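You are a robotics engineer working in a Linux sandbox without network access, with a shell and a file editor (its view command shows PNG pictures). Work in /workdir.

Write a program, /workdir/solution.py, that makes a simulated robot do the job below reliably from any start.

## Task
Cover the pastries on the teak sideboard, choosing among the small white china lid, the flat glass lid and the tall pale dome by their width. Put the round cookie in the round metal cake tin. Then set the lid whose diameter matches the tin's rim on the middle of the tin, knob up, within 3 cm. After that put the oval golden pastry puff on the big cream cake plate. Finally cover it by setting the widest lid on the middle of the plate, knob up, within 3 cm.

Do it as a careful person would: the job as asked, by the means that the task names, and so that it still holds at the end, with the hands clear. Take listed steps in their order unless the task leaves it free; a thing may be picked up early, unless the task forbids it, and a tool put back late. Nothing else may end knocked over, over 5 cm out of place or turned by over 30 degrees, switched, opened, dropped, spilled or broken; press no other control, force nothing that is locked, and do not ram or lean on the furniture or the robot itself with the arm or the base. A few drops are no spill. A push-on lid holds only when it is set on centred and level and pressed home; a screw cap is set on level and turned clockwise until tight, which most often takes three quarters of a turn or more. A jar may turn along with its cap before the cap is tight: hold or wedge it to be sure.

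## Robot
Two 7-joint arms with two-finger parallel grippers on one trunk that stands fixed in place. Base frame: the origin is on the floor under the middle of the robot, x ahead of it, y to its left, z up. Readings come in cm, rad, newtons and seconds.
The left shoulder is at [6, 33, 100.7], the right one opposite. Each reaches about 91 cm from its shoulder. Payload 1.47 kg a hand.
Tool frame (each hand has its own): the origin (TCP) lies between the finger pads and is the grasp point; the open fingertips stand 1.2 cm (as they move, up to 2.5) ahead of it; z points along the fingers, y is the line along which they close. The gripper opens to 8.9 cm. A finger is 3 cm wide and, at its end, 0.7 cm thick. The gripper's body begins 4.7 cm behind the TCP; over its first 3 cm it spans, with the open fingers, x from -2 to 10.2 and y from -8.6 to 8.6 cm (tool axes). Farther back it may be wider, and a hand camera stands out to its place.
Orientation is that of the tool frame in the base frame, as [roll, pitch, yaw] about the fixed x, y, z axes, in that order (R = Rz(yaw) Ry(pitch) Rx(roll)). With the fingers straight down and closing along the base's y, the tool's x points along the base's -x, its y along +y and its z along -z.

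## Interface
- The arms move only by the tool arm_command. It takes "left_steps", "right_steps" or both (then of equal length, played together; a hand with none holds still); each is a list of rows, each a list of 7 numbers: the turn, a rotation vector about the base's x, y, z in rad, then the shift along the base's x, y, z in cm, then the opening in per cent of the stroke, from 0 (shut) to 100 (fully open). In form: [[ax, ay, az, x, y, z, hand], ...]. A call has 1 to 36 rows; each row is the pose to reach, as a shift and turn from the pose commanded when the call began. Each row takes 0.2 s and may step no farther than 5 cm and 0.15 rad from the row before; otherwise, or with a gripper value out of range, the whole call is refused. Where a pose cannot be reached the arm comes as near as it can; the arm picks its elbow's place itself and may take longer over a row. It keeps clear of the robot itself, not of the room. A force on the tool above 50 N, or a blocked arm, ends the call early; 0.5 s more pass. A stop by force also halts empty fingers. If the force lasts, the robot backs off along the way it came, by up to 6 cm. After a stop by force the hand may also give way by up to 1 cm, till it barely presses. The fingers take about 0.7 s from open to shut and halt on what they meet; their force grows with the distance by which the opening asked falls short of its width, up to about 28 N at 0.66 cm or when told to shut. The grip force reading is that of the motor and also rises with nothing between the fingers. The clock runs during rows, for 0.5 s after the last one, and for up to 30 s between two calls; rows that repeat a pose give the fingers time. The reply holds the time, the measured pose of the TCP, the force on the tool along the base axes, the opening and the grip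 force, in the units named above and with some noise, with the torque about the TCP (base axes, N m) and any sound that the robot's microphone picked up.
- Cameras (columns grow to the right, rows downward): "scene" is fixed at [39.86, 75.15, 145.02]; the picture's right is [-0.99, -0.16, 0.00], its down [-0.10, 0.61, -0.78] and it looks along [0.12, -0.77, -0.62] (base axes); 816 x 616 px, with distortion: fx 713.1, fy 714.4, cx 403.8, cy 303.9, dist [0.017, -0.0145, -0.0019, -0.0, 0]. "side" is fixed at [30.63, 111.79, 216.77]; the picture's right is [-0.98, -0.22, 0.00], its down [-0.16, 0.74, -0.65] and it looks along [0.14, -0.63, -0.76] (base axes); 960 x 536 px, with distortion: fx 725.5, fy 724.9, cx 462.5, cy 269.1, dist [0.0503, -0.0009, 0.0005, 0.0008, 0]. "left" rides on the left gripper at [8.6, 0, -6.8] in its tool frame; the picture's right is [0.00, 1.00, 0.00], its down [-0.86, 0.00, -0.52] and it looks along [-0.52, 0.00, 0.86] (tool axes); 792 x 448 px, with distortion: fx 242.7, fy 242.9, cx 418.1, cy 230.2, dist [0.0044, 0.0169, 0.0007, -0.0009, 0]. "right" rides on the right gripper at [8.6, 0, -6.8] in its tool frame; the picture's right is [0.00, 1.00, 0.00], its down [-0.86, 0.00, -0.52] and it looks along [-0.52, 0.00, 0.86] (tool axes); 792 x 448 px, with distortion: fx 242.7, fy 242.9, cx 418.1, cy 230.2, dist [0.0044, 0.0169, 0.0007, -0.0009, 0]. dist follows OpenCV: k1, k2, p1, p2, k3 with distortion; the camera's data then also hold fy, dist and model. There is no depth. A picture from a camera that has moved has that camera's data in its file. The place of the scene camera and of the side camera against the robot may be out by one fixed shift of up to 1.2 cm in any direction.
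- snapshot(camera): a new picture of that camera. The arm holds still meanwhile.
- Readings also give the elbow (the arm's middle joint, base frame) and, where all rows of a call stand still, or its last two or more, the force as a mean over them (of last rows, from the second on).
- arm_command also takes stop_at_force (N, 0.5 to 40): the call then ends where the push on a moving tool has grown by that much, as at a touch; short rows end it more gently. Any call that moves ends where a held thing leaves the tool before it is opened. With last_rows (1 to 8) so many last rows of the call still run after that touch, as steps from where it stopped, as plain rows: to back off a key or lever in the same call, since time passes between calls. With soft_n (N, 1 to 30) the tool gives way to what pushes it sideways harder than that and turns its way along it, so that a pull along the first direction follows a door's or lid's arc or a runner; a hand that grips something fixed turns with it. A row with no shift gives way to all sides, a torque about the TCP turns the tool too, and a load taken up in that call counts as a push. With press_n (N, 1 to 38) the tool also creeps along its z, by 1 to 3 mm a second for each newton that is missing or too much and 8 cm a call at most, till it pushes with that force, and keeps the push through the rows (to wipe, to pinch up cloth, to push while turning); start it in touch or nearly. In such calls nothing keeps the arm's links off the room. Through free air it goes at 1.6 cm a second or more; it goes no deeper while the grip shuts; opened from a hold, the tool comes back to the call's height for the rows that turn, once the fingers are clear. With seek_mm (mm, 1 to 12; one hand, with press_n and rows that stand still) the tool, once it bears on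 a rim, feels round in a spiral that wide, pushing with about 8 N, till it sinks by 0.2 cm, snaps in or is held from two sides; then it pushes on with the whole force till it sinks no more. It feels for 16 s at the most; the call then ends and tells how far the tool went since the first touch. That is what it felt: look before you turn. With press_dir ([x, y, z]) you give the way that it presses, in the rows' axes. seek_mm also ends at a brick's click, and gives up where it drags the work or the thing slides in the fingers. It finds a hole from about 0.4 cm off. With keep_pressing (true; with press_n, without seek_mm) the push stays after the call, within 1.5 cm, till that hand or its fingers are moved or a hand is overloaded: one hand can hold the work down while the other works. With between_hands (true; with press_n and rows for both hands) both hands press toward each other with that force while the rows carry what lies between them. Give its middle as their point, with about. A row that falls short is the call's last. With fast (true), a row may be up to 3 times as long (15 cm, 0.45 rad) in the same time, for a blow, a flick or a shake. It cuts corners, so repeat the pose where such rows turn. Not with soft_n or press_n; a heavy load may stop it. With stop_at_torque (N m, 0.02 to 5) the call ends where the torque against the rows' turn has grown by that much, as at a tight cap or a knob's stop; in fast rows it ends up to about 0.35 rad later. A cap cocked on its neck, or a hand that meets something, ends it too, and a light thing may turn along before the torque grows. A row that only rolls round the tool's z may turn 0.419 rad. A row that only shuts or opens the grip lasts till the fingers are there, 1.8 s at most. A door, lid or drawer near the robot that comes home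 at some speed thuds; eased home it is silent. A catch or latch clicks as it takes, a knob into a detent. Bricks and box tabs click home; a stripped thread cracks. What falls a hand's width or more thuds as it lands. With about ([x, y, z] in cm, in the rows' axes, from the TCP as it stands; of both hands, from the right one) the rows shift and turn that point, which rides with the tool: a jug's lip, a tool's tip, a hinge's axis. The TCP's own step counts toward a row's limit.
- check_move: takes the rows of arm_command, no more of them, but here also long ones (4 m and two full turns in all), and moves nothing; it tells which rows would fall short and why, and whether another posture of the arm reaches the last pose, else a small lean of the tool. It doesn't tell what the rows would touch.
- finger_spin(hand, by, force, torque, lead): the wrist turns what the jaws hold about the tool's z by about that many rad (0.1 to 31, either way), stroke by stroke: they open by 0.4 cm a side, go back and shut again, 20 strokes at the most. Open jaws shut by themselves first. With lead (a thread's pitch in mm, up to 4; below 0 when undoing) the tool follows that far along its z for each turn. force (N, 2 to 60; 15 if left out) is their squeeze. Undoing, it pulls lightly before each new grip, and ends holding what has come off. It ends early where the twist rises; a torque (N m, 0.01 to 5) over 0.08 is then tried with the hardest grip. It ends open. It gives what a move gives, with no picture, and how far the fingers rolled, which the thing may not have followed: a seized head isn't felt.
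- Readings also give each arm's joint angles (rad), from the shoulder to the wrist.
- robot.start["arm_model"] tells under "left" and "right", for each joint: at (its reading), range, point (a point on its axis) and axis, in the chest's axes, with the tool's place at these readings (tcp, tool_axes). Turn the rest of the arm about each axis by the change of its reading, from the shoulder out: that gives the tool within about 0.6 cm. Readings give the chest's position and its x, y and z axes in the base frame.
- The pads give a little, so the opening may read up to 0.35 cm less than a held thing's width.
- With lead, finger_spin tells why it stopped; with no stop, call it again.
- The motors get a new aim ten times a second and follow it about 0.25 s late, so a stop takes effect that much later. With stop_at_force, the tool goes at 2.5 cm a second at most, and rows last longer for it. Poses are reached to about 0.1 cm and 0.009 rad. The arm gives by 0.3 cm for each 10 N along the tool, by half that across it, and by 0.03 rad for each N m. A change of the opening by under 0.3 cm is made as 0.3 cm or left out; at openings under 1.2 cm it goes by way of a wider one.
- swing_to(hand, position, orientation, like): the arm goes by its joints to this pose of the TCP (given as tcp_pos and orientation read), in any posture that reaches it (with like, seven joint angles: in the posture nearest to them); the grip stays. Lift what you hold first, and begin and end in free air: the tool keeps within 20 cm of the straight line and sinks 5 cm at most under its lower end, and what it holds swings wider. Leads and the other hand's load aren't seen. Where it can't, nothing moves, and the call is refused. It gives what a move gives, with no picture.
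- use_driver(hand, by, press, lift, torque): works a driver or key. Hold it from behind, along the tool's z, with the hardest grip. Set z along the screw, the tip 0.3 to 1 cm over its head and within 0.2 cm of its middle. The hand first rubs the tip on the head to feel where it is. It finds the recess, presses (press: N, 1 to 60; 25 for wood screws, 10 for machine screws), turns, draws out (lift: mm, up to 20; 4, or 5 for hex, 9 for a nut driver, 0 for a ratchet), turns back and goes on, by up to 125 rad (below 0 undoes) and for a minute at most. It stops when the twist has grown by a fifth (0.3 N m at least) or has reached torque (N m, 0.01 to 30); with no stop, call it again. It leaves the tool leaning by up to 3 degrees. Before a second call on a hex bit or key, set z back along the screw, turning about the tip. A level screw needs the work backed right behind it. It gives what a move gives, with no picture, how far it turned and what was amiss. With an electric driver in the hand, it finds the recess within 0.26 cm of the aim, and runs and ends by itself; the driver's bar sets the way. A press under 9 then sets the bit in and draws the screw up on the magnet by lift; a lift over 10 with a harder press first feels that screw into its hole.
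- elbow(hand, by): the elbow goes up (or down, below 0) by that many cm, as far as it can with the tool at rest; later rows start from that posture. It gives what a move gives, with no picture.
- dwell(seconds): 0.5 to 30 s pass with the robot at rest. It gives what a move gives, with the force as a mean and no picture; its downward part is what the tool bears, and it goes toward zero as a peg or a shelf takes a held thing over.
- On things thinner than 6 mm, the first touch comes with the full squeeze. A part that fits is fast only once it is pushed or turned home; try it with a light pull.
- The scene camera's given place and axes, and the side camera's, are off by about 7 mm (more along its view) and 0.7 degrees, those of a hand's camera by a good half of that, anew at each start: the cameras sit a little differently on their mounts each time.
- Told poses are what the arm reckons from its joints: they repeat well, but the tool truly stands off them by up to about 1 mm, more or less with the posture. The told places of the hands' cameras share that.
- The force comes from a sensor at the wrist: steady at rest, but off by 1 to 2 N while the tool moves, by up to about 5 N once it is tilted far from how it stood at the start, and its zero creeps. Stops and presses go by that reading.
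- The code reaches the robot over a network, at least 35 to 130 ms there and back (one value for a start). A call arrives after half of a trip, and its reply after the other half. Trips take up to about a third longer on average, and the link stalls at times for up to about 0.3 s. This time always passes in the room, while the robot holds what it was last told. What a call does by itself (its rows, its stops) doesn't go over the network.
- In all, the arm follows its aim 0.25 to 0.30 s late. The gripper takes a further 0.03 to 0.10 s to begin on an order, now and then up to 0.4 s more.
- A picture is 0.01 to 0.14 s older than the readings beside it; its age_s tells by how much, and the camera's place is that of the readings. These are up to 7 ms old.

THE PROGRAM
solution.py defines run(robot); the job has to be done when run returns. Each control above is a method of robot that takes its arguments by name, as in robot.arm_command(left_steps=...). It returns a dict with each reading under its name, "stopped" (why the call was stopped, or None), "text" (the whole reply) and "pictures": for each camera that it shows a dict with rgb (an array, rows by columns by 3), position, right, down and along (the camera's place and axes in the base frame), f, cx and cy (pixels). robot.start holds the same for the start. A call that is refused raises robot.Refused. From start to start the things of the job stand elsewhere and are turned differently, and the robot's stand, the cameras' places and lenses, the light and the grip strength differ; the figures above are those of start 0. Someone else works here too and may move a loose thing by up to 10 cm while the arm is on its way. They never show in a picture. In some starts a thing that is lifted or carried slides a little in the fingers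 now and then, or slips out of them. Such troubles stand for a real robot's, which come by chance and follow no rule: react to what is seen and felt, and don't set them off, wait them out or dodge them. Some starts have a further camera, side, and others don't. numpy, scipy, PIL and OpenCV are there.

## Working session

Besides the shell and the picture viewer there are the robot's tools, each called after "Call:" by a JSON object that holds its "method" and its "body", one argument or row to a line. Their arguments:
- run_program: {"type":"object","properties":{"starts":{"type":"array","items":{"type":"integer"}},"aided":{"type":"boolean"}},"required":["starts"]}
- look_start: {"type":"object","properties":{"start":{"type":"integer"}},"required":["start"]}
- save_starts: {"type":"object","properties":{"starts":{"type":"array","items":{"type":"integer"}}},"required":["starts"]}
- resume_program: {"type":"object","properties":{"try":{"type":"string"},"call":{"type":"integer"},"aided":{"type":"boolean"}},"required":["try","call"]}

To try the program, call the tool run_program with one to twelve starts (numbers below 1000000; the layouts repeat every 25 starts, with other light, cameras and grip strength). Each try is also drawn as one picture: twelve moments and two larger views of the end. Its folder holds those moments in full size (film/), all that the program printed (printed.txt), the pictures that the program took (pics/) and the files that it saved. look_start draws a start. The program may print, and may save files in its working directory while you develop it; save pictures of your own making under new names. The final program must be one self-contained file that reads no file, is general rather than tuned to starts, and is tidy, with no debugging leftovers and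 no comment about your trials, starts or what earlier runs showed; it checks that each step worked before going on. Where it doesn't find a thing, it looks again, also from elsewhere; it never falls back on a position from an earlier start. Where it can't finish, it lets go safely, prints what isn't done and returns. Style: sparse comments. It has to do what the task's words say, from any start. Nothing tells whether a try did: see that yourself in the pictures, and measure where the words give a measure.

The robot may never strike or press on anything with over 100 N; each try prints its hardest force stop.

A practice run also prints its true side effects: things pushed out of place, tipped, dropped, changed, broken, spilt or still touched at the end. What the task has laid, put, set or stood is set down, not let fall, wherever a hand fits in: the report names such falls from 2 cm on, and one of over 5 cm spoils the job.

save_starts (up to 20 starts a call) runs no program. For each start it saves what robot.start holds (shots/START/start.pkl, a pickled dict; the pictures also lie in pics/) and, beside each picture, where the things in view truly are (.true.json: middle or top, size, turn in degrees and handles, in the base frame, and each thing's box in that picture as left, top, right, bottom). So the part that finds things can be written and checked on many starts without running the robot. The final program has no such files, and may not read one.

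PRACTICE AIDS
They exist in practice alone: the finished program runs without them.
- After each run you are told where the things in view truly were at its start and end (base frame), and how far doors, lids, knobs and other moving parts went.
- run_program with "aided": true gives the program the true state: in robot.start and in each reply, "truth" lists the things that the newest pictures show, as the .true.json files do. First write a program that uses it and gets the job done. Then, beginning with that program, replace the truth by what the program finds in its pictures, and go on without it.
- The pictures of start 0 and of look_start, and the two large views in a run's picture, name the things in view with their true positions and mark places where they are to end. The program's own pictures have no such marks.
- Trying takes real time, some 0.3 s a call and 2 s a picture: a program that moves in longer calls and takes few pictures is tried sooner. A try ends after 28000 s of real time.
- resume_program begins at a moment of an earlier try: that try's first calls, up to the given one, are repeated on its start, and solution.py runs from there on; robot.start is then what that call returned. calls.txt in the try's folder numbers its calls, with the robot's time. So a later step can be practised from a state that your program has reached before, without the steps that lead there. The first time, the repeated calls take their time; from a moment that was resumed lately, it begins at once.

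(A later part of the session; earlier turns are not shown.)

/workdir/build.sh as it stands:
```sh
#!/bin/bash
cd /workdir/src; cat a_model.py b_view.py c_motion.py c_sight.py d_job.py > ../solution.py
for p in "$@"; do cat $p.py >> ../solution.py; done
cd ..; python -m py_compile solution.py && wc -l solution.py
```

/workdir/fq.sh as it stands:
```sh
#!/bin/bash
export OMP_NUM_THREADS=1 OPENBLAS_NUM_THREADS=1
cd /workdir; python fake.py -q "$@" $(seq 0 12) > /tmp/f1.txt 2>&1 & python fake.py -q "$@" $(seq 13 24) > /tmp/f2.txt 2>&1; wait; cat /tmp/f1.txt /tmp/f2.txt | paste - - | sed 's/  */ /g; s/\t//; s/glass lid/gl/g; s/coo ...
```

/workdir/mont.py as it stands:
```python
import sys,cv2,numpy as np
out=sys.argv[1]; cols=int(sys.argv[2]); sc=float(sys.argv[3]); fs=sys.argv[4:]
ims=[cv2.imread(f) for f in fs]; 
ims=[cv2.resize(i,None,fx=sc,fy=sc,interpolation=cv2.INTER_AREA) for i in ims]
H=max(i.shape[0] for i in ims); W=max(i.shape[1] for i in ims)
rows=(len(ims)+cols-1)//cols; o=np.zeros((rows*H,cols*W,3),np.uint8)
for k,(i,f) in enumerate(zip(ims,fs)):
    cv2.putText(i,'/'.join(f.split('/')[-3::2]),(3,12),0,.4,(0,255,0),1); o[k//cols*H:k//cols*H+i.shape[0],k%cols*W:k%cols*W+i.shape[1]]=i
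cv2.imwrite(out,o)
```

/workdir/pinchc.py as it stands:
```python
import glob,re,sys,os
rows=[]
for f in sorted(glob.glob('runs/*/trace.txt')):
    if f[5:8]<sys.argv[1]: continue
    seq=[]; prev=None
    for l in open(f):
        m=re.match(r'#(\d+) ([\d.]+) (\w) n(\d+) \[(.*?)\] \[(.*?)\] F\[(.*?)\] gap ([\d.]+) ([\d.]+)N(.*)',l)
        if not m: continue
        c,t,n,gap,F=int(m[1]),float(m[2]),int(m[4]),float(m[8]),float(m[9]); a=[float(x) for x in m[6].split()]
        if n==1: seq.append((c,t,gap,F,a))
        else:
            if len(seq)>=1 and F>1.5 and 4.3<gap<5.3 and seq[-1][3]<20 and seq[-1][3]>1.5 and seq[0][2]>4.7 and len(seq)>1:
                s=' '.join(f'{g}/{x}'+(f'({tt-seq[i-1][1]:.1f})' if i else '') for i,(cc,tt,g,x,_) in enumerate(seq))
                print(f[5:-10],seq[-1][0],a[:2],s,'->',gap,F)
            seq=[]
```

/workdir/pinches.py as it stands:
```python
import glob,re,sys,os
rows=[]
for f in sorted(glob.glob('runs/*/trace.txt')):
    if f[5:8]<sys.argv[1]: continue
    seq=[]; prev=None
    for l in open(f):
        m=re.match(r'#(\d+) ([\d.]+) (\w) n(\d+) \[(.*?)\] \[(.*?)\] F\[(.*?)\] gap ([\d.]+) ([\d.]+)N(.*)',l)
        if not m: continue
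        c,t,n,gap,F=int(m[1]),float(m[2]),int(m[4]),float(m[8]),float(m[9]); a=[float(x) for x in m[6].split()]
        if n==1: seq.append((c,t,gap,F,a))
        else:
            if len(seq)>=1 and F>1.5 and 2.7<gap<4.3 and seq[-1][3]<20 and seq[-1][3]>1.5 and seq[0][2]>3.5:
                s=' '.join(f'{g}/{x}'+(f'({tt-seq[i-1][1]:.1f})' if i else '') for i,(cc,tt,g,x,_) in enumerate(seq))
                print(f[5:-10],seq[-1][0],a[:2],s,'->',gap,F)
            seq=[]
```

```bash
cd /workdir; time ./fq.sh 2>&1 | cut -c1-200; ./build.sh dev aided_tail
```

```text
== 0 t=109 cpu=3 furn 1.0 0 b0 gl t42 held thing 1.2 tin arm 14.0 left b27/15 t62 puff brink 4.8 puff roof 0.5 over 1.9 gl plate side 1.5 dome tin ck l11 | gl l13 | puff l13 | dome l2 |
== 1 t=118 cpu=4 furn 0.8 2 b5 - t0 thing 0.9 tin arm 11.1 left b27/15 t28 ck brink 4.3 puff roof 0.5 over 1.9 gl plate side 1.5 dome tin ck l25 | gl l15 | puff l12 | dome l1 |
== 2 t=132 cpu=10 furn 0.7 0 b10 gl t44 thing 0.8 tin arm 12.9 left b27/15 t85 puff brink 6.8 puff roof 0.5 over 1.9 gl plate side 1.5 dome tin ck l20 | gl l79 | puff l41! | CLEAR puff 7 | puff l38! |
== 3 t=110 cpu=4 furn 1.0 0 b0 gl t42 held thing 1.2 tin arm 12.7 right b15/5 t0 - brink 4.2 puff roof 0.5 over 1.9 gl plate side 1.5 dome tin ck l11 | gl l13 | puff l26 | dome l2 |
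== 4 t=110 cpu=3 furn -0.4 2 b8 - t0 thing 1.2 tin arm 13.1 left b27/15 t60 puff brink 9.2 puff roof 0.5 over 1.9 gl plate side 1.5 dome tin ck l17 | gl l14 | puff l16 | dome l1 |
== 5 t=128 cpu=7 furn 1.0 0 b20 gl t41 thing 1.0 dome arm 13.2 left b26/15 t75 puff brink 6.9 puff roof 0.5 over 1.9 gl plate side 1.5 dome tin ck l13 | gl l13 | puff l52! | CLEAR puff 7 | puff l49! |
== 6 t=112 cpu=4 furn 0.9 0 b0 gl t46 held thing 0.9 tin arm 13.8 right b15/5 t0 - brink 5.1 puff roof 0.5 over 1.9 gl plate side 1.5 dome tin ck l18 | gl l15 | puff l16 | dome l0 |
== 7 t=131 cpu=6 furn 0.9 0 b0 gl t45 held thing 1.2 tin arm 10.3 left b27/15 t83 puff brink 4.7 ck roof 0.5 over 1.9 gl plate side 1.5 dome tin ck l11 | gl l14 | puff l35! | CLEAR puff 6 | puff l35! 
== 8 t=136 cpu=7 furn 1.1 0 b0 gl t44 held thing 1.2 tin arm 12.4 left b27/15 t64 puff brink 4.7 puff roof 0.5 over 1.9 gl plate side 1.5 dome tin ck l11 | gl l13 | puff l46! | CLEAR puff 8 | puff l40
== 9 t=108 cpu=4 furn 0.0 3 b5 - t0 thing 0.1 dome arm 6.9 left b27/15 t13 ck brink 3.5 ck roof 0.5 over 1.9 gl plate side 1.5 dome tin ck l13 | gl l13 | puff l26 | dome l1 |
== 10 t=213 cpu=16 furn 0.3 0 b20 gl t65 held thing 1.2 tin arm 24.1 left b5/15 t0 - swf 2.1 t91 swt 3.0 t91 brink 5.5 ck roof 0.5 over 2.0 gl plate side 1.5 dome tin ck r13~ | gl r22 | puff r43~! | C
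== 11 t=132 cpu=6 furn 0.7 0 b0 gl t46 thing 0.6 tin arm 14.3 left b27/15 t81 puff brink 6.9 puff roof 0.5 over 1.9 gl plate side 1.5 dome tin ck l30 | gl l20 | puff l39! | CLEAR puff 7 | puff l38! | 
== 12 t=136 cpu=7 furn 1.0 0 b0 gl t72 held thing 0.9 tin arm 9.5 left b27/15 t35 ck brink 3.8 puff roof 0.5 over 1.9 gl plate side 1.5 dome tin ck l63 | CLEAR ck 6 | ck l33 | ck l10 | gl l14 | puff l
== 13 t=116 cpu=4 furn 1.0 0 b0 gl t49 held thing 1.2 tin arm 6.4 left b27/15 t67 puff brink 6.1 puff roof 0.5 over 1.9 gl plate side 1.5 dome tin ck l17 | gl l15 | puff l16 | dome l2 |
== 14 t=111 cpu=3 furn -0.1 2 b5 - t0 thing 1.2 tin arm 12.9 right b15/5 t1 - brink 4.1 ck roof 0.5 over 1.9 gl plate side 1.4 dome tin ck l11 | gl l13 | puff l15 | dome l2 |
== 15 t=153 cpu=8 furn 1.0 0 b0 gl t66 held thing 0.3 dome arm 13.7 left b27/15 t106 puff brink 5.0 puff roof 0.5 over 1.9 gl plate side 1.5 dome tin ck l48 | CLEAR ck 5 | ck l34 | ck l10 | gl l14 | p
== 16 t=113 cpu=4 furn 1.1 0 b0 gl t47 held thing 0.8 tin arm 11.8 left b27/15 t60 puff brink 5.5 puff roof 0.5 over 1.9 gl plate side 1.5 dome tin ck l25 | gl l14 | puff l18 | dome l2 |
== 17 t=131 cpu=5 furn 0.9 0 b0 gl t43 held thing 1.2 tin arm 10.4 left b27/15 t83 puff brink 4.2 puff roof 0.5 over 1.9 gl plate side 1.5 dome tin ck l11 | gl l13 | puff l38! | CLEAR puff 7 | puff l3
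== 18 t=127 cpu=4 furn 1.0 0 b0 gl t44 held thing 1.2 tin arm 11.3 left b27/15 t76 puff brink 6.7 puff roof 0.5 over 1.9 gl plate side 1.5 dome tin ck l11 | gl l13 | puff l26! | CLEAR puff 7 | puff l3
== 19 t=137 cpu=10 furn 0.7 0 b0 gl t63 thing 0.0 tin arm 22.8 left b27/15 t32 ck brink 5.8 ck roof 0.5 over 1.9 gl plate side 1.5 dome tin ck l66 | CLEAR ck 5 | ck l34 | ck l24 | gl l40 | puff l26 | 
== 20 t=110 cpu=3 furn 1.0 0 b0 gl t45 held thing 1.0 dome arm 8.2 left b27/15 t64 puff brink 6.4 puff roof 0.5 over 1.9 gl plate side 1.5 dome tin ck l22 | gl l13 | puff l17 | dome l2 |
== 21 t=135 cpu=7 furn -0.0 1 b15 puff t68 thing 0.7 dome arm 6.0 left b26/15 t62 puff brink 6.9 puff roof 0.5 over 1.9 gl plate side 1.5 dome tin ck l26 | gl l14 | puff l55! | CLEAR puff 9 | puff l44
== 22 t=126 cpu=7 furn 1.0 0 b0 gl t43 held thing 0.0 dome arm 10.3 left b27/15 t75 puff brink 4.6 ck roof 0.5 over 1.9 gl plate side 1.5 dome tin ck l10 | gl l13 | puff l41! | CLEAR puff 9 | puff l43
== 23 t=130 cpu=10 furn -0.6 2 b9 - t0 thing 0.5 dome arm 15.1 left b27/15 t77 puff brink 3.9 ck roof 0.5 over 1.9 gl plate side 1.5 dome tin ck l10 | gl l13 | puff l61! | CLEAR puff 9 | puff l62! | p
== 24 t=109 cpu=4 furn 1.0 0 b0 gl t45 held thing 1.2 tin arm 11.5 left b27/15 t59 puff brink 8.1 puff roof 0.5 over 1.9 gl plate side 1.5 dome tin ck l21 | gl l13 | puff l15 | dome l0 |
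1437 solution.py
real	1m21.226s
user	2m28.155s
sys	0m1.040s
```

Call:
{"method": "run_program", "body": {
  "starts": [7221,7246,7271,7296,7223,7248,7410,7435,7227,7237,7244,7222]
}}

```text
start 7221: the program ran to its end; ended at 180 s after 135 calls; force stops 0; side effects: none; picture: runs/124_start7221/film.png
truly, at the start (base frame, cm): cashew cookie middle [52.6, -20.1, 83.4], turned -178.0 degrees; round cake tin middle [54.0, -5.0, 86.0], turned -90.0 degrees; glass pot lid middle [74.0, -4.0, 85.2], turned -90.0 degrees; curry puff middle [51.7, -30.4, 84.3], turned 166.0 degrees; cake plate middle [58.0, 20.0, 83.9], turned -90.0 degrees; cake dome middle [67.7, -24.0, 89.5], turned -90.0 degrees; china mug lid middle [47.0, 37.0, 84.5], turned -90.0 degrees
truly, at the end (base frame, cm): cashew cookie middle [54.0, -5.1, 83.7], turned -180.0 degrees; round cake tin middle [54.0, -5.0, 86.0], turned -90.0 degrees; glass pot lid middle [53.7, -4.9, 91.2], turned -91.0 degrees; cake plate middle [58.0, 20.0, 83.9], turned -90.0 degrees; cake dome middle [58.1, 19.9, 90.5], turned -86.0 degrees; big black oven door middle [43.0, -62.4, 103.1], turned to 0.0 degrees (shut 0.0, open 88.0); pink towel middle [51.4, -66.0, 117.3], its own corners [[40.9, -33.8, 103.7], [42.0, -100.9, 104.9], [72.2, -98.2, 113.3], [72.1, -34.3, 113.0]], 69% lying open; back blind slat middle [82.0, -2.8, 145.5], turned to 0.0 degrees (shut -2.0, open 70.0); back blind slat middle [82.0, 4.9, 145.5], turned to -0.0 degrees (shut -2.0, open 70.0)
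truly, parts that move: big black oven door turns from 0 (shut) to 88 (open) degrees: 0 at the start, 0 to 0 on the way, 0 at the end; back blind slat turns from -2 (shut) to 70 (open) degrees: 0 at the start, 0 to 0 on the way, 0 at the end; back blind slat turns from -2 (shut) to 70 (open) degrees: 0 at the start, 0 to 0 on the way, -0 at the end; teak sideboard eighth door turns from 0 (shut) to 100 (open) degrees: 0 at the start, 0 to 0 on the way, 0 at the end

start 7246: the program ran to its end; ended at 189 s after 138 calls; force stops 0; side effects: none; picture: runs/124_start7246/film.png
truly, at the start (base frame, cm): cashew cookie middle [52.6, -20.1, 83.4], turned -178.0 degrees; round cake tin middle [54.0, -5.0, 86.0], turned -90.0 degrees; glass pot lid middle [74.0, -4.0, 85.2], turned -90.0 degrees; curry puff middle [51.7, -30.4, 84.3], turned 166.0 degrees; cake plate middle [58.0, 20.0, 83.9], turned -90.0 degrees; cake dome middle [67.7, -24.0, 89.5], turned -90.0 degrees; big black oven door middle [43.0, -62.4, 103.1], turned to 0.0 degrees (shut 0.0, open 88.0); china mug lid middle [47.0, 37.0, 84.5], turned -90.0 degrees; pink towel middle [51.4, -66.0, 117.3], its own corners [[41.0, -33.9, 103.6], [42.1, -100.9, 104.9], [72.2, -98.2, 113.3], [72.1, -34.3, 113.0]], 69% lying open
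truly, at the end (base frame, cm): cashew cookie middle [54.1, -5.1, 83.7], turned 180.0 degrees; round cake tin middle [54.0, -5.0, 86.0], turned -90.0 degrees; glass pot lid middle [53.9, -4.9, 91.2], turned -90.0 degrees; cake plate middle [58.0, 20.0, 83.9], turned -90.0 degrees; cake dome middle [58.2, 19.8, 90.5], turned -89.0 degrees; big black oven door middle [43.0, -62.4, 103.1], turned to 0.0 degrees (shut 0.0, open 88.0); pink towel middle [51.4, -66.0, 117.3], its own corners [[41.0, -33.9, 103.6], [42.1, -100.9, 104.9], [72.2, -98.2, 113.3], [72.1, -34.3, 113.0]], 69% lying open; back blind slat middle [82.0, -2.8, 145.5], turned to 0.0 degrees (shut -2.0, open 70.0); back blind slat middle [82.0, 4.9, 145.5], turned to 0.0 degrees (shut -2.0, open 70.0)
truly, parts that move: big black oven door turns from 0 (shut) to 88 (open) degrees: 0 at the start, 0 to 0 on the way, 0 at the end; teak sideboard eighth door turns from 0 (shut) to 100 (open) degrees: 0 at the start, 0 to 0 on the way, 0 at the end; back blind slat turns from -2 (shut) to 70 (open) degrees: 0 at the start, 0 to 0 on the way, 0 at the end; back blind slat turns from -2 (shut) to 70 (open) degrees: 0 at the start, 0 to 0 on the way, 0 at the end; back blind slat turns from -2 (shut) to 70 (open) degrees: 0 at the start, 0 to 0 on the way, 0 at the end; back blind slat turns from -2 (shut) to 70 (open) degrees: 0 at the start, 0 to 0 on the way, 0 at the end; back blind slat turns from -2 (shut) to 70 (open) degrees: 0 at the start, 0 to 0 on the way, 0 at the end

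start 7271: the program ran to its end; ended at 221 s after 167 calls; force stops 0; side effects: none; picture: runs/124_start7271/film.png
truly, at the start (base frame, cm): cashew cookie middle [52.6, -20.1, 83.4], turned -178.0 degrees; round cake tin middle [54.0, -5.0, 86.0], turned -90.0 degrees; glass pot lid middle [74.0, -4.0, 85.2], turned -90.0 degrees; curry puff middle [51.7, -30.4, 84.3], turned 166.0 degrees; cake plate middle [58.0, 20.0, 83.9], turned -90.0 degrees; cake dome middle [67.7, -24.0, 89.5], turned -90.0 degrees; china mug lid middle [47.0, 37.0, 84.5], turned -90.0 degrees; big black oven door middle [43.0, -62.4, 103.1], turned to 0.0 degrees (shut 0.0, open 88.0)
truly, at the end (base frame, cm): cashew cookie middle [54.2, -5.0, 83.7], turned -180.0 degrees; round cake tin middle [54.0, -5.0, 86.0], turned -90.0 degrees; glass pot lid middle [54.1, -4.9, 91.2], turned -90.0 degrees; cake plate middle [58.0, 20.0, 83.9], turned -90.0 degrees; cake dome middle [58.1, 20.1, 90.5], turned -91.0 degrees; big black oven door middle [43.0, -62.4, 103.1], turned to 0.0 degrees (shut 0.0, open 88.0); pink towel middle [51.4, -66.0, 117.3], its own corners [[40.9, -33.8, 103.7], [42.0, -100.9, 104.9], [72.2, -98.2, 113.3], [72.1, -34.3, 113.0]], 69% lying open
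truly, parts that move: big black oven door turns from 0 (shut) to 88 (open) degrees: 0 at the start, 0 to 0 on the way, 0 at the end; back blind slat turns from -2 (shut) to 70 (open) degrees: 0 at the start, 0 to 0 on the way, 0 at the end; back blind slat turns from -2 (shut) to 70 (open) degrees: 0 at the start, 0 to 0 on the way, 0 at the end; teak sideboard eighth door turns from 0 (shut) to 100 (open) degrees: 0 at the start, 0 to 0 on the way, 0 at the end; back blind slat turns from -2 (shut) to 70 (open) degrees: 0 at the start, 0 to 0 on the way, 0 at the end; back blind slat turns from -2 (shut) to 70 (open) degrees: 0 at the start, 0 to 0 on the way, 0 at the end; back blind slat turns from -2 (shut) to 70 (open) degrees: 0 at the start, 0 to 0 on the way, 0 at the end

start 7296: the program ran to its end; ended at 183 s after 136 calls; force stops 0; side effects: none; picture: runs/124_start7296/film.png
truly, at the start (base frame, cm): cashew cookie middle [52.6, -20.1, 83.4], turned -178.0 degrees; round cake tin middle [54.0, -5.0, 86.0], turned -90.0 degrees; glass pot lid middle [74.0, -4.0, 85.2], turned -90.0 degrees; curry puff middle [51.7, -30.4, 84.3], turned 166.0 degrees; cake plate middle [58.0, 20.0, 83.9], turned -90.0 degrees; cake dome middle [67.7, -24.0, 89.5], turned -90.0 degrees; china mug lid middle [47.0, 37.0, 84.5], turned -90.0 degrees
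truly, at the end (base frame, cm): cashew cookie middle [50.0, -3.9, 83.7], turned 179.0 degrees; round cake tin middle [49.8, -4.0, 86.0], turned -90.0 degrees; glass pot lid middle [49.8, -3.7, 91.2], turned -90.0 degrees; cake plate middle [58.0, 20.0, 83.9], turned -90.0 degrees; cake dome middle [58.4, 20.1, 90.5], turned -89.0 degrees; big black oven door middle [43.0, -62.4, 103.1], turned to 0.0 degrees (shut 0.0, open 88.0); pink towel middle [51.4, -66.0, 117.3], its own corners [[40.9, -33.8, 103.7], [42.0, -100.9, 104.9], [72.2, -98.2, 113.3], [72.1, -34.3, 113.0]], 69% lying open; back blind slat middle [82.0, -2.8, 145.5], turned to 0.0 degrees (shut -2.0, open 70.0); back blind slat middle [82.0, 4.9, 145.5], turned to 0.0 degrees (shut -2.0, open 70.0)
truly, parts that move: big black oven door turns from 0 (shut) to 88 (open) degrees: 0 at the start, 0 to 0 on the way, 0 at the end; back blind slat turns from -2 (shut) to 70 (open) degrees: 0 at the start, 0 to 0 on the way, 0 at the end; back blind slat turns from -2 (shut) to 70 (open) degrees: 0 at the start, 0 to 0 on the way, 0 at the end; teak sideboard eighth door turns from 0 (shut) to 100 (open) degrees: 0 at the start, 0 to 0 on the way, 0 at the end; back blind slat turns from -2 (shut) to 70 (open) degrees: 0 at the start, 0 to 0 on the way, 0 at the end; back blind slat turns from -2 (shut) to 70 (open) degrees: 0 at the start, 0 to 0 on the way, 0 at the end; back blind slat turns from -2 (shut) to 70 (open) degrees: 0 at the start, 0 to 0 on the way, 0 at the end

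start 7223: the program ran to its end; ended at 187 s after 138 calls; force stops 0; side effects: none; picture: runs/124_start7223/film.png
truly, at the start (base frame, cm): cashew cookie middle [49.4, -11.3, 83.4], turned 24.0 degrees; round cake tin middle [59.0, 5.0, 86.0], turned -90.0 degrees; glass pot lid middle [79.0, 6.0, 85.2], turned -90.0 degrees; curry puff middle [58.4, -18.5, 84.3], turned 75.0 degrees; cake plate middle [63.0, 30.0, 83.9], turned -90.0 degrees; cake dome middle [72.7, -14.0, 89.5], turned -90.0 degrees; big black oven door middle [48.0, -52.4, 103.1], turned to 0.0 degrees (shut 0.0, open 88.0)
truly, at the end (base frame, cm): cashew cookie middle [58.9, 5.1, 83.7], turned 26.0 degrees; round cake tin middle [59.0, 5.0, 86.0], turned -90.0 degrees; glass pot lid middle [58.9, 5.1, 91.2], turned -102.0 degrees; cake plate middle [63.0, 30.0, 83.9], turned -90.0 degrees; cake dome middle [63.1, 30.1, 90.5], turned -90.0 degrees; big black oven door middle [48.0, -52.4, 103.1], turned to 0.0 degrees (shut 0.0, open 88.0); pink towel middle [56.4, -56.0, 117.3], its own corners [[46.6, -24.2, 103.6], [47.1, -90.9, 104.9], [77.2, -88.2, 113.3], [77.1, -24.3, 113.0]], 68% lying open; back blind slat middle [87.0, 7.2, 145.5], turned to 0.0 degrees (shut -2.0, open 70.0); back blind slat middle [87.0, 14.9, 145.5], turned to -0.0 degrees (shut -2.0, open 70.0)
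truly, parts that move: big black oven door turns from 0 (shut) to 88 (open) degrees: 0 at the start, 0 to 0 on the way, 0 at the end; back blind slat turns from -2 (shut) to 70 (open) degrees: 0 at the start, 0 to 0 on the way, 0 at the end; back blind slat turns from -2 (shut) to 70 (open) degrees: 0 at the start, 0 to 0 on the way, -0 at the end; teak sideboard eighth door turns from 0 (shut) to 100 (open) degrees: 0 at the start, 0 to 0 on the way, 0 at the end; back blind slat turns from -2 (shut) to 70 (open) degrees: 0 at the start, 0 to 0 on the way, 0 at the end; back blind slat turns from -2 (shut) to 70 (open) degrees: 0 at the start, 0 to 0 on the way, 0 at the end

start 7248: the program ran to its end; ended at 188 s after 138 calls; force stops 0; side effects: none; picture: runs/124_start7248/film.png
truly, at the start (base frame, cm): cashew cookie middle [49.4, -11.3, 83.4], turned 24.0 degrees; round cake tin middle [59.0, 5.0, 86.0], turned -90.0 degrees; glass pot lid middle [79.0, 6.0, 85.2], turned -90.0 degrees; curry puff middle [58.4, -18.5, 84.3], turned 75.0 degrees; cake plate middle [63.0, 30.0, 83.9], turned -90.0 degrees; cake dome middle [72.7, -14.0, 89.5], turned -90.0 degrees; big black oven door middle [48.0, -52.4, 103.1], turned to 0.0 degrees (shut 0.0, open 88.0); pink towel middle [56.4, -56.0, 117.3], its own corners [[46.3, -24.2, 103.6], [47.1, -90.9, 104.9], [77.2, -88.2, 113.3], [77.1, -24.3, 113.0]], 68% lying open; china mug lid middle [52.0, 47.0, 84.5], turned -90.0 degrees
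truly, at the end (base frame, cm): cashew cookie middle [59.1, 5.1, 83.7], turned 23.0 degrees; round cake tin middle [59.0, 5.0, 86.0], turned -90.0 degrees; glass pot lid middle [59.2, 5.2, 91.2], turned -89.0 degrees; cake plate middle [63.0, 30.0, 83.9], turned -90.0 degrees; cake dome middle [63.0, 30.2, 90.5], turned -91.0 degrees; big black oven door middle [48.0, -52.4, 103.1], turned to 0.0 degrees (shut 0.0, open 88.0); pink towel middle [56.4, -56.0, 117.3], its own corners [[46.3, -24.2, 103.6], [47.1, -90.9, 104.9], [77.2, -88.2, 113.3], [77.1, -24.3, 113.0]], 68% lying open; back blind slat middle [87.0, 7.2, 145.5], turned to 0.0 degrees (shut -2.0, open 70.0); back blind slat middle [87.0, 14.9, 145.5], turned to 0.0 degrees (shut -2.0, open 70.0)
truly, parts that move: big black oven door turns from 0 (shut) to 88 (open) degrees: 0 at the start, 0 to 0 on the way, 0 at the end; teak sideboard eighth door turns from 0 (shut) to 100 (open) degrees: 0 at the start, 0 to 0 on the way, 0 at the end; back blind slat turns from -2 (shut) to 70 (open) degrees: 0 at the start, 0 to 0 on the way, 0 at the end; back blind slat turns from -2 (shut) to 70 (open) degrees: 0 at the start, 0 to 0 on the way, 0 at the end; back blind slat turns from -2 (shut) to 70 (open) degrees: 0 at the start, 0 to 0 on the way, 0 at the end; back blind slat turns from -2 (shut) to 70 (open) degrees: 0 at the start, 0 to 0 on the way, 0 at the end

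start 7410: the program ran to its end; ended at 246 s after 182 calls; force stops 0; side effects: none; picture: runs/124_start7410/film.png
truly, at the start (base frame, cm): cashew cookie middle [28.6, -43.6, 83.4], turned 121.0 degrees; round cake tin middle [45.3, -38.2, 86.0], turned -135.0 degrees; glass pot lid middle [60.1, -51.6, 85.2], turned -135.0 degrees; curry puff middle [22.4, -50.3, 84.3], turned 108.0 degrees; cake plate middle [65.8, -23.3, 83.9], turned -135.0 degrees; cake dome middle [41.6, -61.3, 89.5], turned -135.0 degrees; china mug lid middle [70.0, -3.5, 84.5], turned -135.0 degrees
truly, at the end (base frame, cm): cashew cookie middle [45.3, -38.3, 83.7], turned 120.0 degrees; round cake tin middle [45.3, -38.2, 86.0], turned -135.0 degrees; glass pot lid middle [45.4, -38.0, 91.2], turned -144.0 degrees; curry puff middle [65.6, -23.3, 85.1], turned -130.0 degrees; cake plate middle [65.8, -23.3, 83.9], turned -135.0 degrees; cake dome middle [65.7, -23.4, 90.5], turned -130.0 degrees; back blind slat middle [66.6, -56.4, 145.5], turned to 0.0 degrees (shut -2.0, open 70.0)
truly, parts that move: back blind slat turns from -2 (shut) to 70 (open) degrees: 0 at the start, 0 to 0 on the way, 0 at the end; back blind slat turns from -2 (shut) to 70 (open) degrees: 0 at the start, 0 to 0 on the way, -0 at the end; back blind slat turns from -2 (shut) to 70 (open) degrees: 0 at the start, 0 to 0 on the way, 0 at the end; back blind slat turns from -2 (shut) to 70 (open) degrees: 0 at the start, 0 to 0 on the way, 0 at the end; back blind slat turns from -2 (shut) to 70 (open) degrees: 0 at the start, 0 to 0 on the way, 0 at the end; back blind slat turns from -2 (shut) to 70 (open) degrees: 0 at the start, 0 to 0 on the way, 0 at the end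; back blind slat turns from -2 (shut) to 70 (open) degrees: 0 at the start, 0 to 0 on the way, 0 at the end; back blind slat turns from -2 (shut) to 70 (open) degrees: 0 at the start, 0 to 0 on the way, 0 at the end
Trying again: the right arm did not keep to its way
SEEK dome

start 7435: the program ran to its end; ended at 238 s after 183 calls; force stops 0; side effects: none; picture: runs/124_start7435/film.png
truly, at the start (base frame, cm): cashew cookie middle [28.6, -43.6, 83.4], turned 121.0 degrees; round cake tin middle [45.3, -38.2, 86.0], turned -135.0 degrees; glass pot lid middle [60.1, -51.6, 85.2], turned -135.0 degrees; curry puff middle [22.4, -50.3, 84.3], turned 108.0 degrees; cake plate middle [65.8, -23.3, 83.9], turned -135.0 degrees; cake dome middle [41.6, -61.3, 89.5], turned -135.0 degrees; back blind slat middle [61.2, -61.8, 145.5], turned to 0.0 degrees (shut -2.0, open 70.0); back blind slat middle [55.8, -67.2, 145.5], turned to 0.0 degrees (shut -2.0, open 70.0); back blind slat middle [66.6, -56.4, 145.5], turned to 0.0 degrees (shut -2.0, open 70.0); back blind slat middle [50.4, -72.6, 145.5], turned to 0.0 degrees (shut -2.0, open 70.0); back blind slat middle [72.1, -51.0, 145.5], turned to 0.0 degrees (shut -2.0, open 70.0); back blind slat middle [45.0, -78.0, 145.5], turned to 0.0 degrees (shut -2.0, open 70.0)
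truly, at the end (base frame, cm): cashew cookie middle [45.3, -38.2, 83.7], turned 120.0 degrees; round cake tin middle [45.3, -38.2, 86.0], turned -135.0 degrees; glass pot lid middle [45.2, -38.1, 91.2], turned -174.0 degrees; curry puff middle [65.8, -23.6, 85.1], turned -118.0 degrees; cake plate middle [65.8, -23.3, 83.9], turned -135.0 degrees; cake dome middle [65.7, -23.5, 90.5], turned -129.0 degrees
truly, parts that move: back blind slat turns from -2 (shut) to 70 (open) degrees: 0 at the start, 0 to 0 on the way, 0 at the end; back blind slat turns from -2 (shut) to 70 (open) degrees: 0 at the start, 0 to 0 on the way, 0 at the end; back blind slat turns from -2 (shut) to 70 (open) degrees: 0 at the start, 0 to 0 on the way, 0 at the end; back blind slat turns from -2 (shut) to 70 (open) degrees: 0 at the start, 0 to 0 on the way, 0 at the end; back blind slat turns from -2 (shut) to 70 (open) degrees: 0 at the start, 0 to 0 on the way, -0 at the end; back blind slat turns from -2 (shut) to 70 (open) degrees: 0 at the start, 0 to 0 on the way, 0 at the end; back blind slat turns from -2 (shut) to 70 (open) degrees: 0 at the start, 0 to 0 on the way, 0 at the end; back blind slat turns from -2 (shut) to 70 (open) degrees: 0 at the start, 0 to 0 on the way, 0 at the end
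Trying again: the right arm did not keep to its way
SEEK dome

start 7227: the program ran to its end; ended at 202 s after 155 calls; force stops 0; side effects: none; picture: runs/124_start7227/film.png
truly, at the start (base frame, cm): cashew cookie middle [59.6, -13.8, 83.4], turned 41.0 degrees; round cake tin middle [64.0, 0.0, 86.0], turned -90.0 degrees; glass pot lid middle [84.0, 1.0, 85.2], turned -90.0 degrees; curry puff middle [57.9, -24.6, 84.3], turned -164.0 degrees; cake plate middle [68.0, 25.0, 83.9], turned -90.0 degrees; cake dome middle [77.7, -19.0, 89.5], turned -90.0 degrees; china mug lid middle [57.0, 42.0, 84.5], turned -90.0 degrees
truly, at the end (base frame, cm): cashew cookie middle [64.0, -0.2, 83.7], turned 41.0 degrees; round cake tin middle [64.0, 0.0, 86.0], turned -90.0 degrees; glass pot lid middle [63.9, -0.2, 91.2], turned -92.0 degrees; cake plate middle [68.0, 25.0, 83.9], turned -90.0 degrees; cake dome middle [68.0, 24.8, 90.5], turned -102.0 degrees; big black oven door middle [53.0, -57.4, 103.1], turned to 0.0 degrees (shut 0.0, open 88.0); pink towel middle [61.4, -61.0, 117.3], its own corners [[50.9, -28.8, 103.7], [52.0, -95.9, 104.9], [82.2, -93.3, 113.3], [82.1, -29.3, 113.0]], 69% lying open
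truly, parts that move: big black oven door turns from 0 (shut) to 88 (open) degrees: 0 at the start, 0 to 0 on the way, 0 at the end; back blind slat turns from -2 (shut) to 70 (open) degrees: 0 at the start, 0 to 0 on the way, 0 at the end; teak sideboard eighth door turns from 0 (shut) to 100 (open) degrees: 0 at the start, 0 to 0 on the way, 0 at the end
CRAMPED 803 of 57
CRAMPED 4239 of 47
CRAMPED 4235 of 47

start 7237: the program ran to its end; ended at 181 s after 137 calls; force stops 0; side effects: none; picture: runs/124_start7237/film.png
truly, at the start (base frame, cm): cashew cookie middle [55.9, -22.0, 83.4], turned -104.0 degrees; round cake tin middle [59.0, -5.0, 86.0], turned -90.0 degrees; glass pot lid middle [79.0, -4.0, 85.2], turned -90.0 degrees; curry puff middle [49.3, -25.7, 84.3], turned -80.0 degrees; cake plate middle [63.0, 20.0, 83.9], turned -90.0 degrees; cake dome middle [72.7, -24.0, 89.5], turned -90.0 degrees; china mug lid middle [52.0, 37.0, 84.5], turned -90.0 degrees
truly, at the end (base frame, cm): cashew cookie middle [59.3, -5.2, 83.7], turned -73.0 degrees; round cake tin middle [59.0, -5.0, 86.0], turned -90.0 degrees; glass pot lid middle [59.1, -5.0, 91.2], turned -86.0 degrees; cake plate middle [63.0, 20.0, 83.9], turned -90.0 degrees; cake dome middle [63.3, 19.8, 90.5], turned -90.0 degrees; big black oven door middle [48.0, -62.4, 103.1], turned to 0.0 degrees (shut 0.0, open 88.0); pink towel middle [56.4, -66.0, 117.3], its own corners [[45.9, -33.8, 103.7], [47.0, -100.9, 104.9], [77.2, -98.2, 113.3], [77.1, -34.3, 113.0]], 69% lying open; back blind slat middle [87.0, -2.8, 145.5], turned to 0.0 degrees (shut -2.0, open 70.0); back blind slat middle [87.0, 4.9, 145.5], turned to -0.0 degrees (shut -2.0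, open 70.0); back blind slat middle [87.0, -10.4, 145.5], turned to 0.0 degrees (shut -2.0, open 70.0)
truly, parts that move: big black oven door turns from 0 (shut) to 88 (open) degrees: 0 at the start, 0 to 0 on the way, 0 at the end; back blind slat turns from -2 (shut) to 70 (open) degrees: 0 at the start, 0 to 0 on the way, 0 at the end; back blind slat turns from -2 (shut) to 70 (open) degrees: 0 at the start, 0 to 0 on the way, -0 at the end; teak sideboard eighth door turns from 0 (shut) to 100 (open) degrees: 0 at the start, 0 to 0 on the way, 0 at the end; back blind slat turns from -2 (shut) to 70 (open) degrees: 0 at the start, 0 to 0 on the way, 0 at the end

start 7244: the program ran to its end; ended at 236 s after 164 calls; force stops 0; side effects: none; picture: runs/124_start7244/film.png
truly, at the start (base frame, cm): cashew cookie middle [65.7, -14.2, 83.4], turned 70.0 degrees; round cake tin middle [69.0, 0.0, 86.0], turned -90.0 degrees; glass pot lid middle [89.0, 1.0, 85.2], turned -90.0 degrees; curry puff middle [64.0, -25.0, 84.3], turned -90.0 degrees; cake plate middle [73.0, 25.0, 83.9], turned -90.0 degrees; cake dome middle [82.7, -19.0, 89.5], turned -90.0 degrees
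truly, at the end (base frame, cm): cashew cookie middle [68.0, 0.6, 83.7], turned 83.0 degrees; round cake tin middle [68.2, 0.6, 86.0], turned -85.0 degrees; glass pot lid middle [68.1, 0.5, 91.2], turned -94.0 degrees; curry puff middle [73.3, 24.8, 85.1], turned -84.0 degrees; cake plate middle [73.0, 25.0, 83.9], turned -90.0 degrees; cake dome middle [73.1, 24.2, 90.6], turned -21.0 degrees
truly, parts that move: big black oven door turns from 0 (shut) to 88 (open) degrees: 0 at the start, 0 to 0 on the way, 0 at the end; teak sideboard eighth door turns from 0 (shut) to 100 (open) degrees: 0 at the start, 0 to 0 on the way, 0 at the end

start 7222: the program ran to its end; ended at 193 s after 142 calls; force stops 0; side effects: none; picture: runs/124_start7222/film.png
truly, at the start (base frame, cm): cashew cookie middle [50.1, -14.8, 83.4], turned 79.0 degrees; round cake tin middle [59.0, 0.0, 86.0], turned -90.0 degrees; glass pot lid middle [79.0, 1.0, 85.2], turned -90.0 degrees; curry puff middle [57.9, -25.0, 84.3], turned -101.0 degrees; cake plate middle [63.0, 25.0, 83.9], turned -90.0 degrees; cake dome middle [72.7, -19.0, 89.5], turned -90.0 degrees
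truly, at the end (base frame, cm): cashew cookie middle [59.1, -0.1, 83.7], turned 75.0 degrees; round cake tin middle [59.0, 0.0, 86.0], turned -90.0 degrees; glass pot lid middle [59.1, 0.1, 91.2], turned -100.0 degrees; cake plate middle [63.0, 25.0, 83.9], turned -90.0 degrees; cake dome middle [63.2, 25.0, 90.5], turned -90.0 degrees; big black oven door middle [48.0, -57.4, 103.1], turned to 0.0 degrees (shut 0.0, open 88.0); pink towel middle [56.4, -61.0, 117.3], its own corners [[45.9, -28.8, 103.7], [47.0, -95.9, 104.9], [77.2, -93.2, 113.3], [77.1, -29.3, 113.0]], 69% lying open; back blind slat middle [87.0, 2.2, 145.5], turned to 0.0 degrees (shut -2.0, open 70.0); back blind slat middle [87.0, 9.9, 145.5], turned to 0.0 degrees (shut -2.0, open 70.0)
truly, parts that move: big black oven door turns from 0 (shut) to 88 (open) degrees: 0 at the start, 0 to 0 on the way, 0 at the end; back blind slat turns from -2 (shut) to 70 (open) degrees: 0 at the start, 0 to 0 on the way, 0 at the end; teak sideboard eighth door turns from 0 (shut) to 100 (open) degrees: 0 at the start, 0 to 0 on the way, 0 at the end; back blind slat turns from -2 (shut) to 70 (open) degrees: 0 at the start, 0 to 0 on the way, 0 at the end; back blind slat turns from -2 (shut) to 70 (open) degrees: 0 at the start, 0 to 0 on the way, 0 at the end; back blind slat turns from -2 (shut) to 70 (open) degrees: 0 at the start, 0 to 0 on the way, 0 at the end; back blind slat turns from -2 (shut) to 70 (open) degrees: 0 at the start, 0 to 0 on the way, 0 at the end
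Trying again: the puff slipped out
```

```bash
cd /workdir; cp -r src bak/src_124; python pinches.py 124; python pinchc.py 124; grep -E "^(CHOSE|CRAMPED|recheck|Trying|SEEK)" runs/124_start7227/trace.txt | tr '\n' ';'
```

```text
124_start7221 69 [-14.0, 34.0] 3.8/0.2 3.36/7.2(1.8) -> 3.36 6.7
124_start7221 92 [-0.0, 19.0] 3.8/0.0 3.36/7.6(1.8) -> 3.36 6.5
124_start7222 79 [-13.0, -16.0] 3.88/0.2 3.46/7.3(1.6) -> 3.46 7.2
124_start7222 99 [-7.0, -12.0] 3.8/0.0 3.38/5.7(1.1) -> 3.38 5.7
124_start7223 72 [-15.0, -8.0] 4.0/0.1 3.56/6.2(1.1) -> 3.56 6.8
124_start7223 74 [-14.0, -8.0] 3.56/6.6 -> 3.56 7.1
124_start7223 95 [-4.0, -7.0] 3.81/0.2 3.56/7.0(1.1) -> 3.56 6.8
124_start7223 102 [-4.0, -7.0] 3.56/7.2 -> 3.56 7.0
124_start7237 94 [3.0, 25.0] 3.89/0.0 3.55/9.0(1.7) -> 3.55 8.5
124_start7237 101 [3.0, 26.0] 3.55/8.8 -> 3.55 8.8
124_start7244 120 [5.0, 39.0] 3.92/0.0 3.57/8.9(1.2) -> 3.57 8.6
124_start7244 127 [4.0, 40.0] 3.57/8.7 -> 3.57 8.8
124_start7246 71 [-13.0, 31.0] 4.12/1.4 3.76/7.5(1.6) -> 3.7 5.9
124_start7246 73 [-13.0, 30.0] 3.7/6.3 -> 3.7 5.9
124_start7246 95 [3.0, -10.0] 3.93/0.1 3.53/5.3(1.0) -> 3.53 5.5
124_start7248 72 [-5.0, 22.0] 6.64/0.1 5.84/2.2(1.0) 5.12/0.1(1.7) 4.48/2.6(1.0) 4.28/12.1(1.1) -> 4.28 11.8
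124_start7248 74 [-5.0, 22.0] 4.28/11.9 -> 4.16 9.0
124_start7248 76 [-5.0, 22.0] 4.16/9.0 -> 4.16 8.6
124_start7248 95 [2.0, 18.0] 3.96/0.1 3.56/9.4(1.0) -> 3.56 9.3
124_start7248 102 [3.0, 18.0] 3.52/9.3 -> 3.52 9.6
124_start7271 100 [-9.0, 36.0] 4.16/1.2 3.89/10.3(1.1) -> 3.8 7.7
124_start7271 102 [-10.0, 36.0] 3.8/8.0 -> 3.8 8.0
124_start7271 124 [2.0, -11.0] 3.93/0.0 3.53/7.0(1.2) -> 3.53 6.7
124_start7271 131 [2.0, -10.0] 3.53/6.6 -> 3.53 6.6
124_start7296 69 [-14.0, 28.0] 3.8/0.1 3.4/8.8(1.7) -> 3.4 8.1
124_start7296 93 [2.0, -5.0] 3.84/0.0 3.4/7.4(1.5) -> 3.4 7.1
124_start7221 18 [-0.0, -2.0] 6.48/0.1 5.0/1.0(2.8) 4.84/5.6(1.5) -> 4.84 5.7
124_start7222 28 [0.0, -6.0] 6.5/0.0 5.02/0.6(3.1) 5.02/8.4(1.0) -> 5.02 9.0
124_start7223 21 [0.0, -1.0] 6.49/0.1 4.99/1.4(2.9) 5.83/0.5(1.1) 4.95/3.9(1.2) 5.48/0.5(1.1) 4.95/9.5(1.1) -> 4.95 9.7
124_start7227 18 [0.0, -6.0] 6.48/0.1 5.01/0.3(2.8) 5.01/8.4(1.6) -> 5.01 8.2
124_start7237 18 [-0.0, 18.0] 6.48/0.1 4.99/0.4(2.7) 4.96/10.8(1.5) -> 4.96 10.9
124_start7237 43 [-0.0, -0.0] 6.55/0.2 4.99/0.4(3.2) 4.96/11.0(1.0) -> 4.96 10.3
124_start7244 18 [0.0, 17.0] 6.47/0.0 5.0/0.4(2.4) 4.97/7.0(1.4) -> 4.97 6.0
124_start7244 44 [0.0, -6.0] 6.47/0.0 5.0/0.1(2.5) 5.0/7.1(1.0) -> 5.0 7.3
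124_start7246 20 [-0.0, -2.0] 6.47/0.0 5.02/0.2(2.4) 4.85/5.4(1.6) 5.41/0.8(1.0) 4.85/7.1(1.0) -> 4.85 7.2
124_start7248 18 [0.0, -1.0] 6.48/0.1 5.0/0.7(3.3) 4.92/6.1(1.6) -> 4.92 6.0
124_start7271 21 [-0.0, -2.0] 6.49/0.1 5.04/1.1(2.7) 5.84/0.1(1.0) 4.83/4.3(1.0) 5.48/0.2(1.1) 4.83/7.7(1.0) -> 4.83 7.9
124_start7296 18 [0.0, -2.0] 6.48/0.1 5.0/0.3(2.6) 4.84/6.0(1.5) -> 4.84 6.3
124_start7410 23 [-0.0, -3.0] 6.47/0.2 5.01/0.4(2.7) 4.97/7.6(1.6) -> 4.97 8.0
124_start7435 23 [-0.0, -2.0] 6.47/0.0 5.05/0.8(3.2) 4.95/8.2(1.6) -> 4.95 8.4
CHOSE cookie l17;recheck 13 of 17;recheck 13 of 17;CHOSE glass lid l57;CRAMPED 803 of 57;CHOSE glass lid l47;CRAMPED 4239 of 47;CHOSE glass lid l47;CRAMPED 4235 of 47;CHOSE glass lid l48;recheck 35 of 48;recheck 33 of 48;CHOSE puff l48!;CHOSE puff l40!;recheck 6 of 40;recheck 6 of 40;CHOSE puff l31!;recheck 5 of 31;recheck 5 of 31;CHOSE dome l3;recheck 0 of 3;recheck 0 of 3;
```

```bash
cd /workdir; cat puffm.sh; ./puffm.sh $(cd runs; ls -d 124_*)
```

```text
#!/bin/bash
# the scene picture taken while the dome hovers... and the one before the dome is lifted
cd /workdir; fs=""
for r in "$@"; do fs="$fs $(ls runs/$r/pics/*_scene.png | tail -4 | head -1)"; done
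python mont.py m.png 4 0.5 $fs
```

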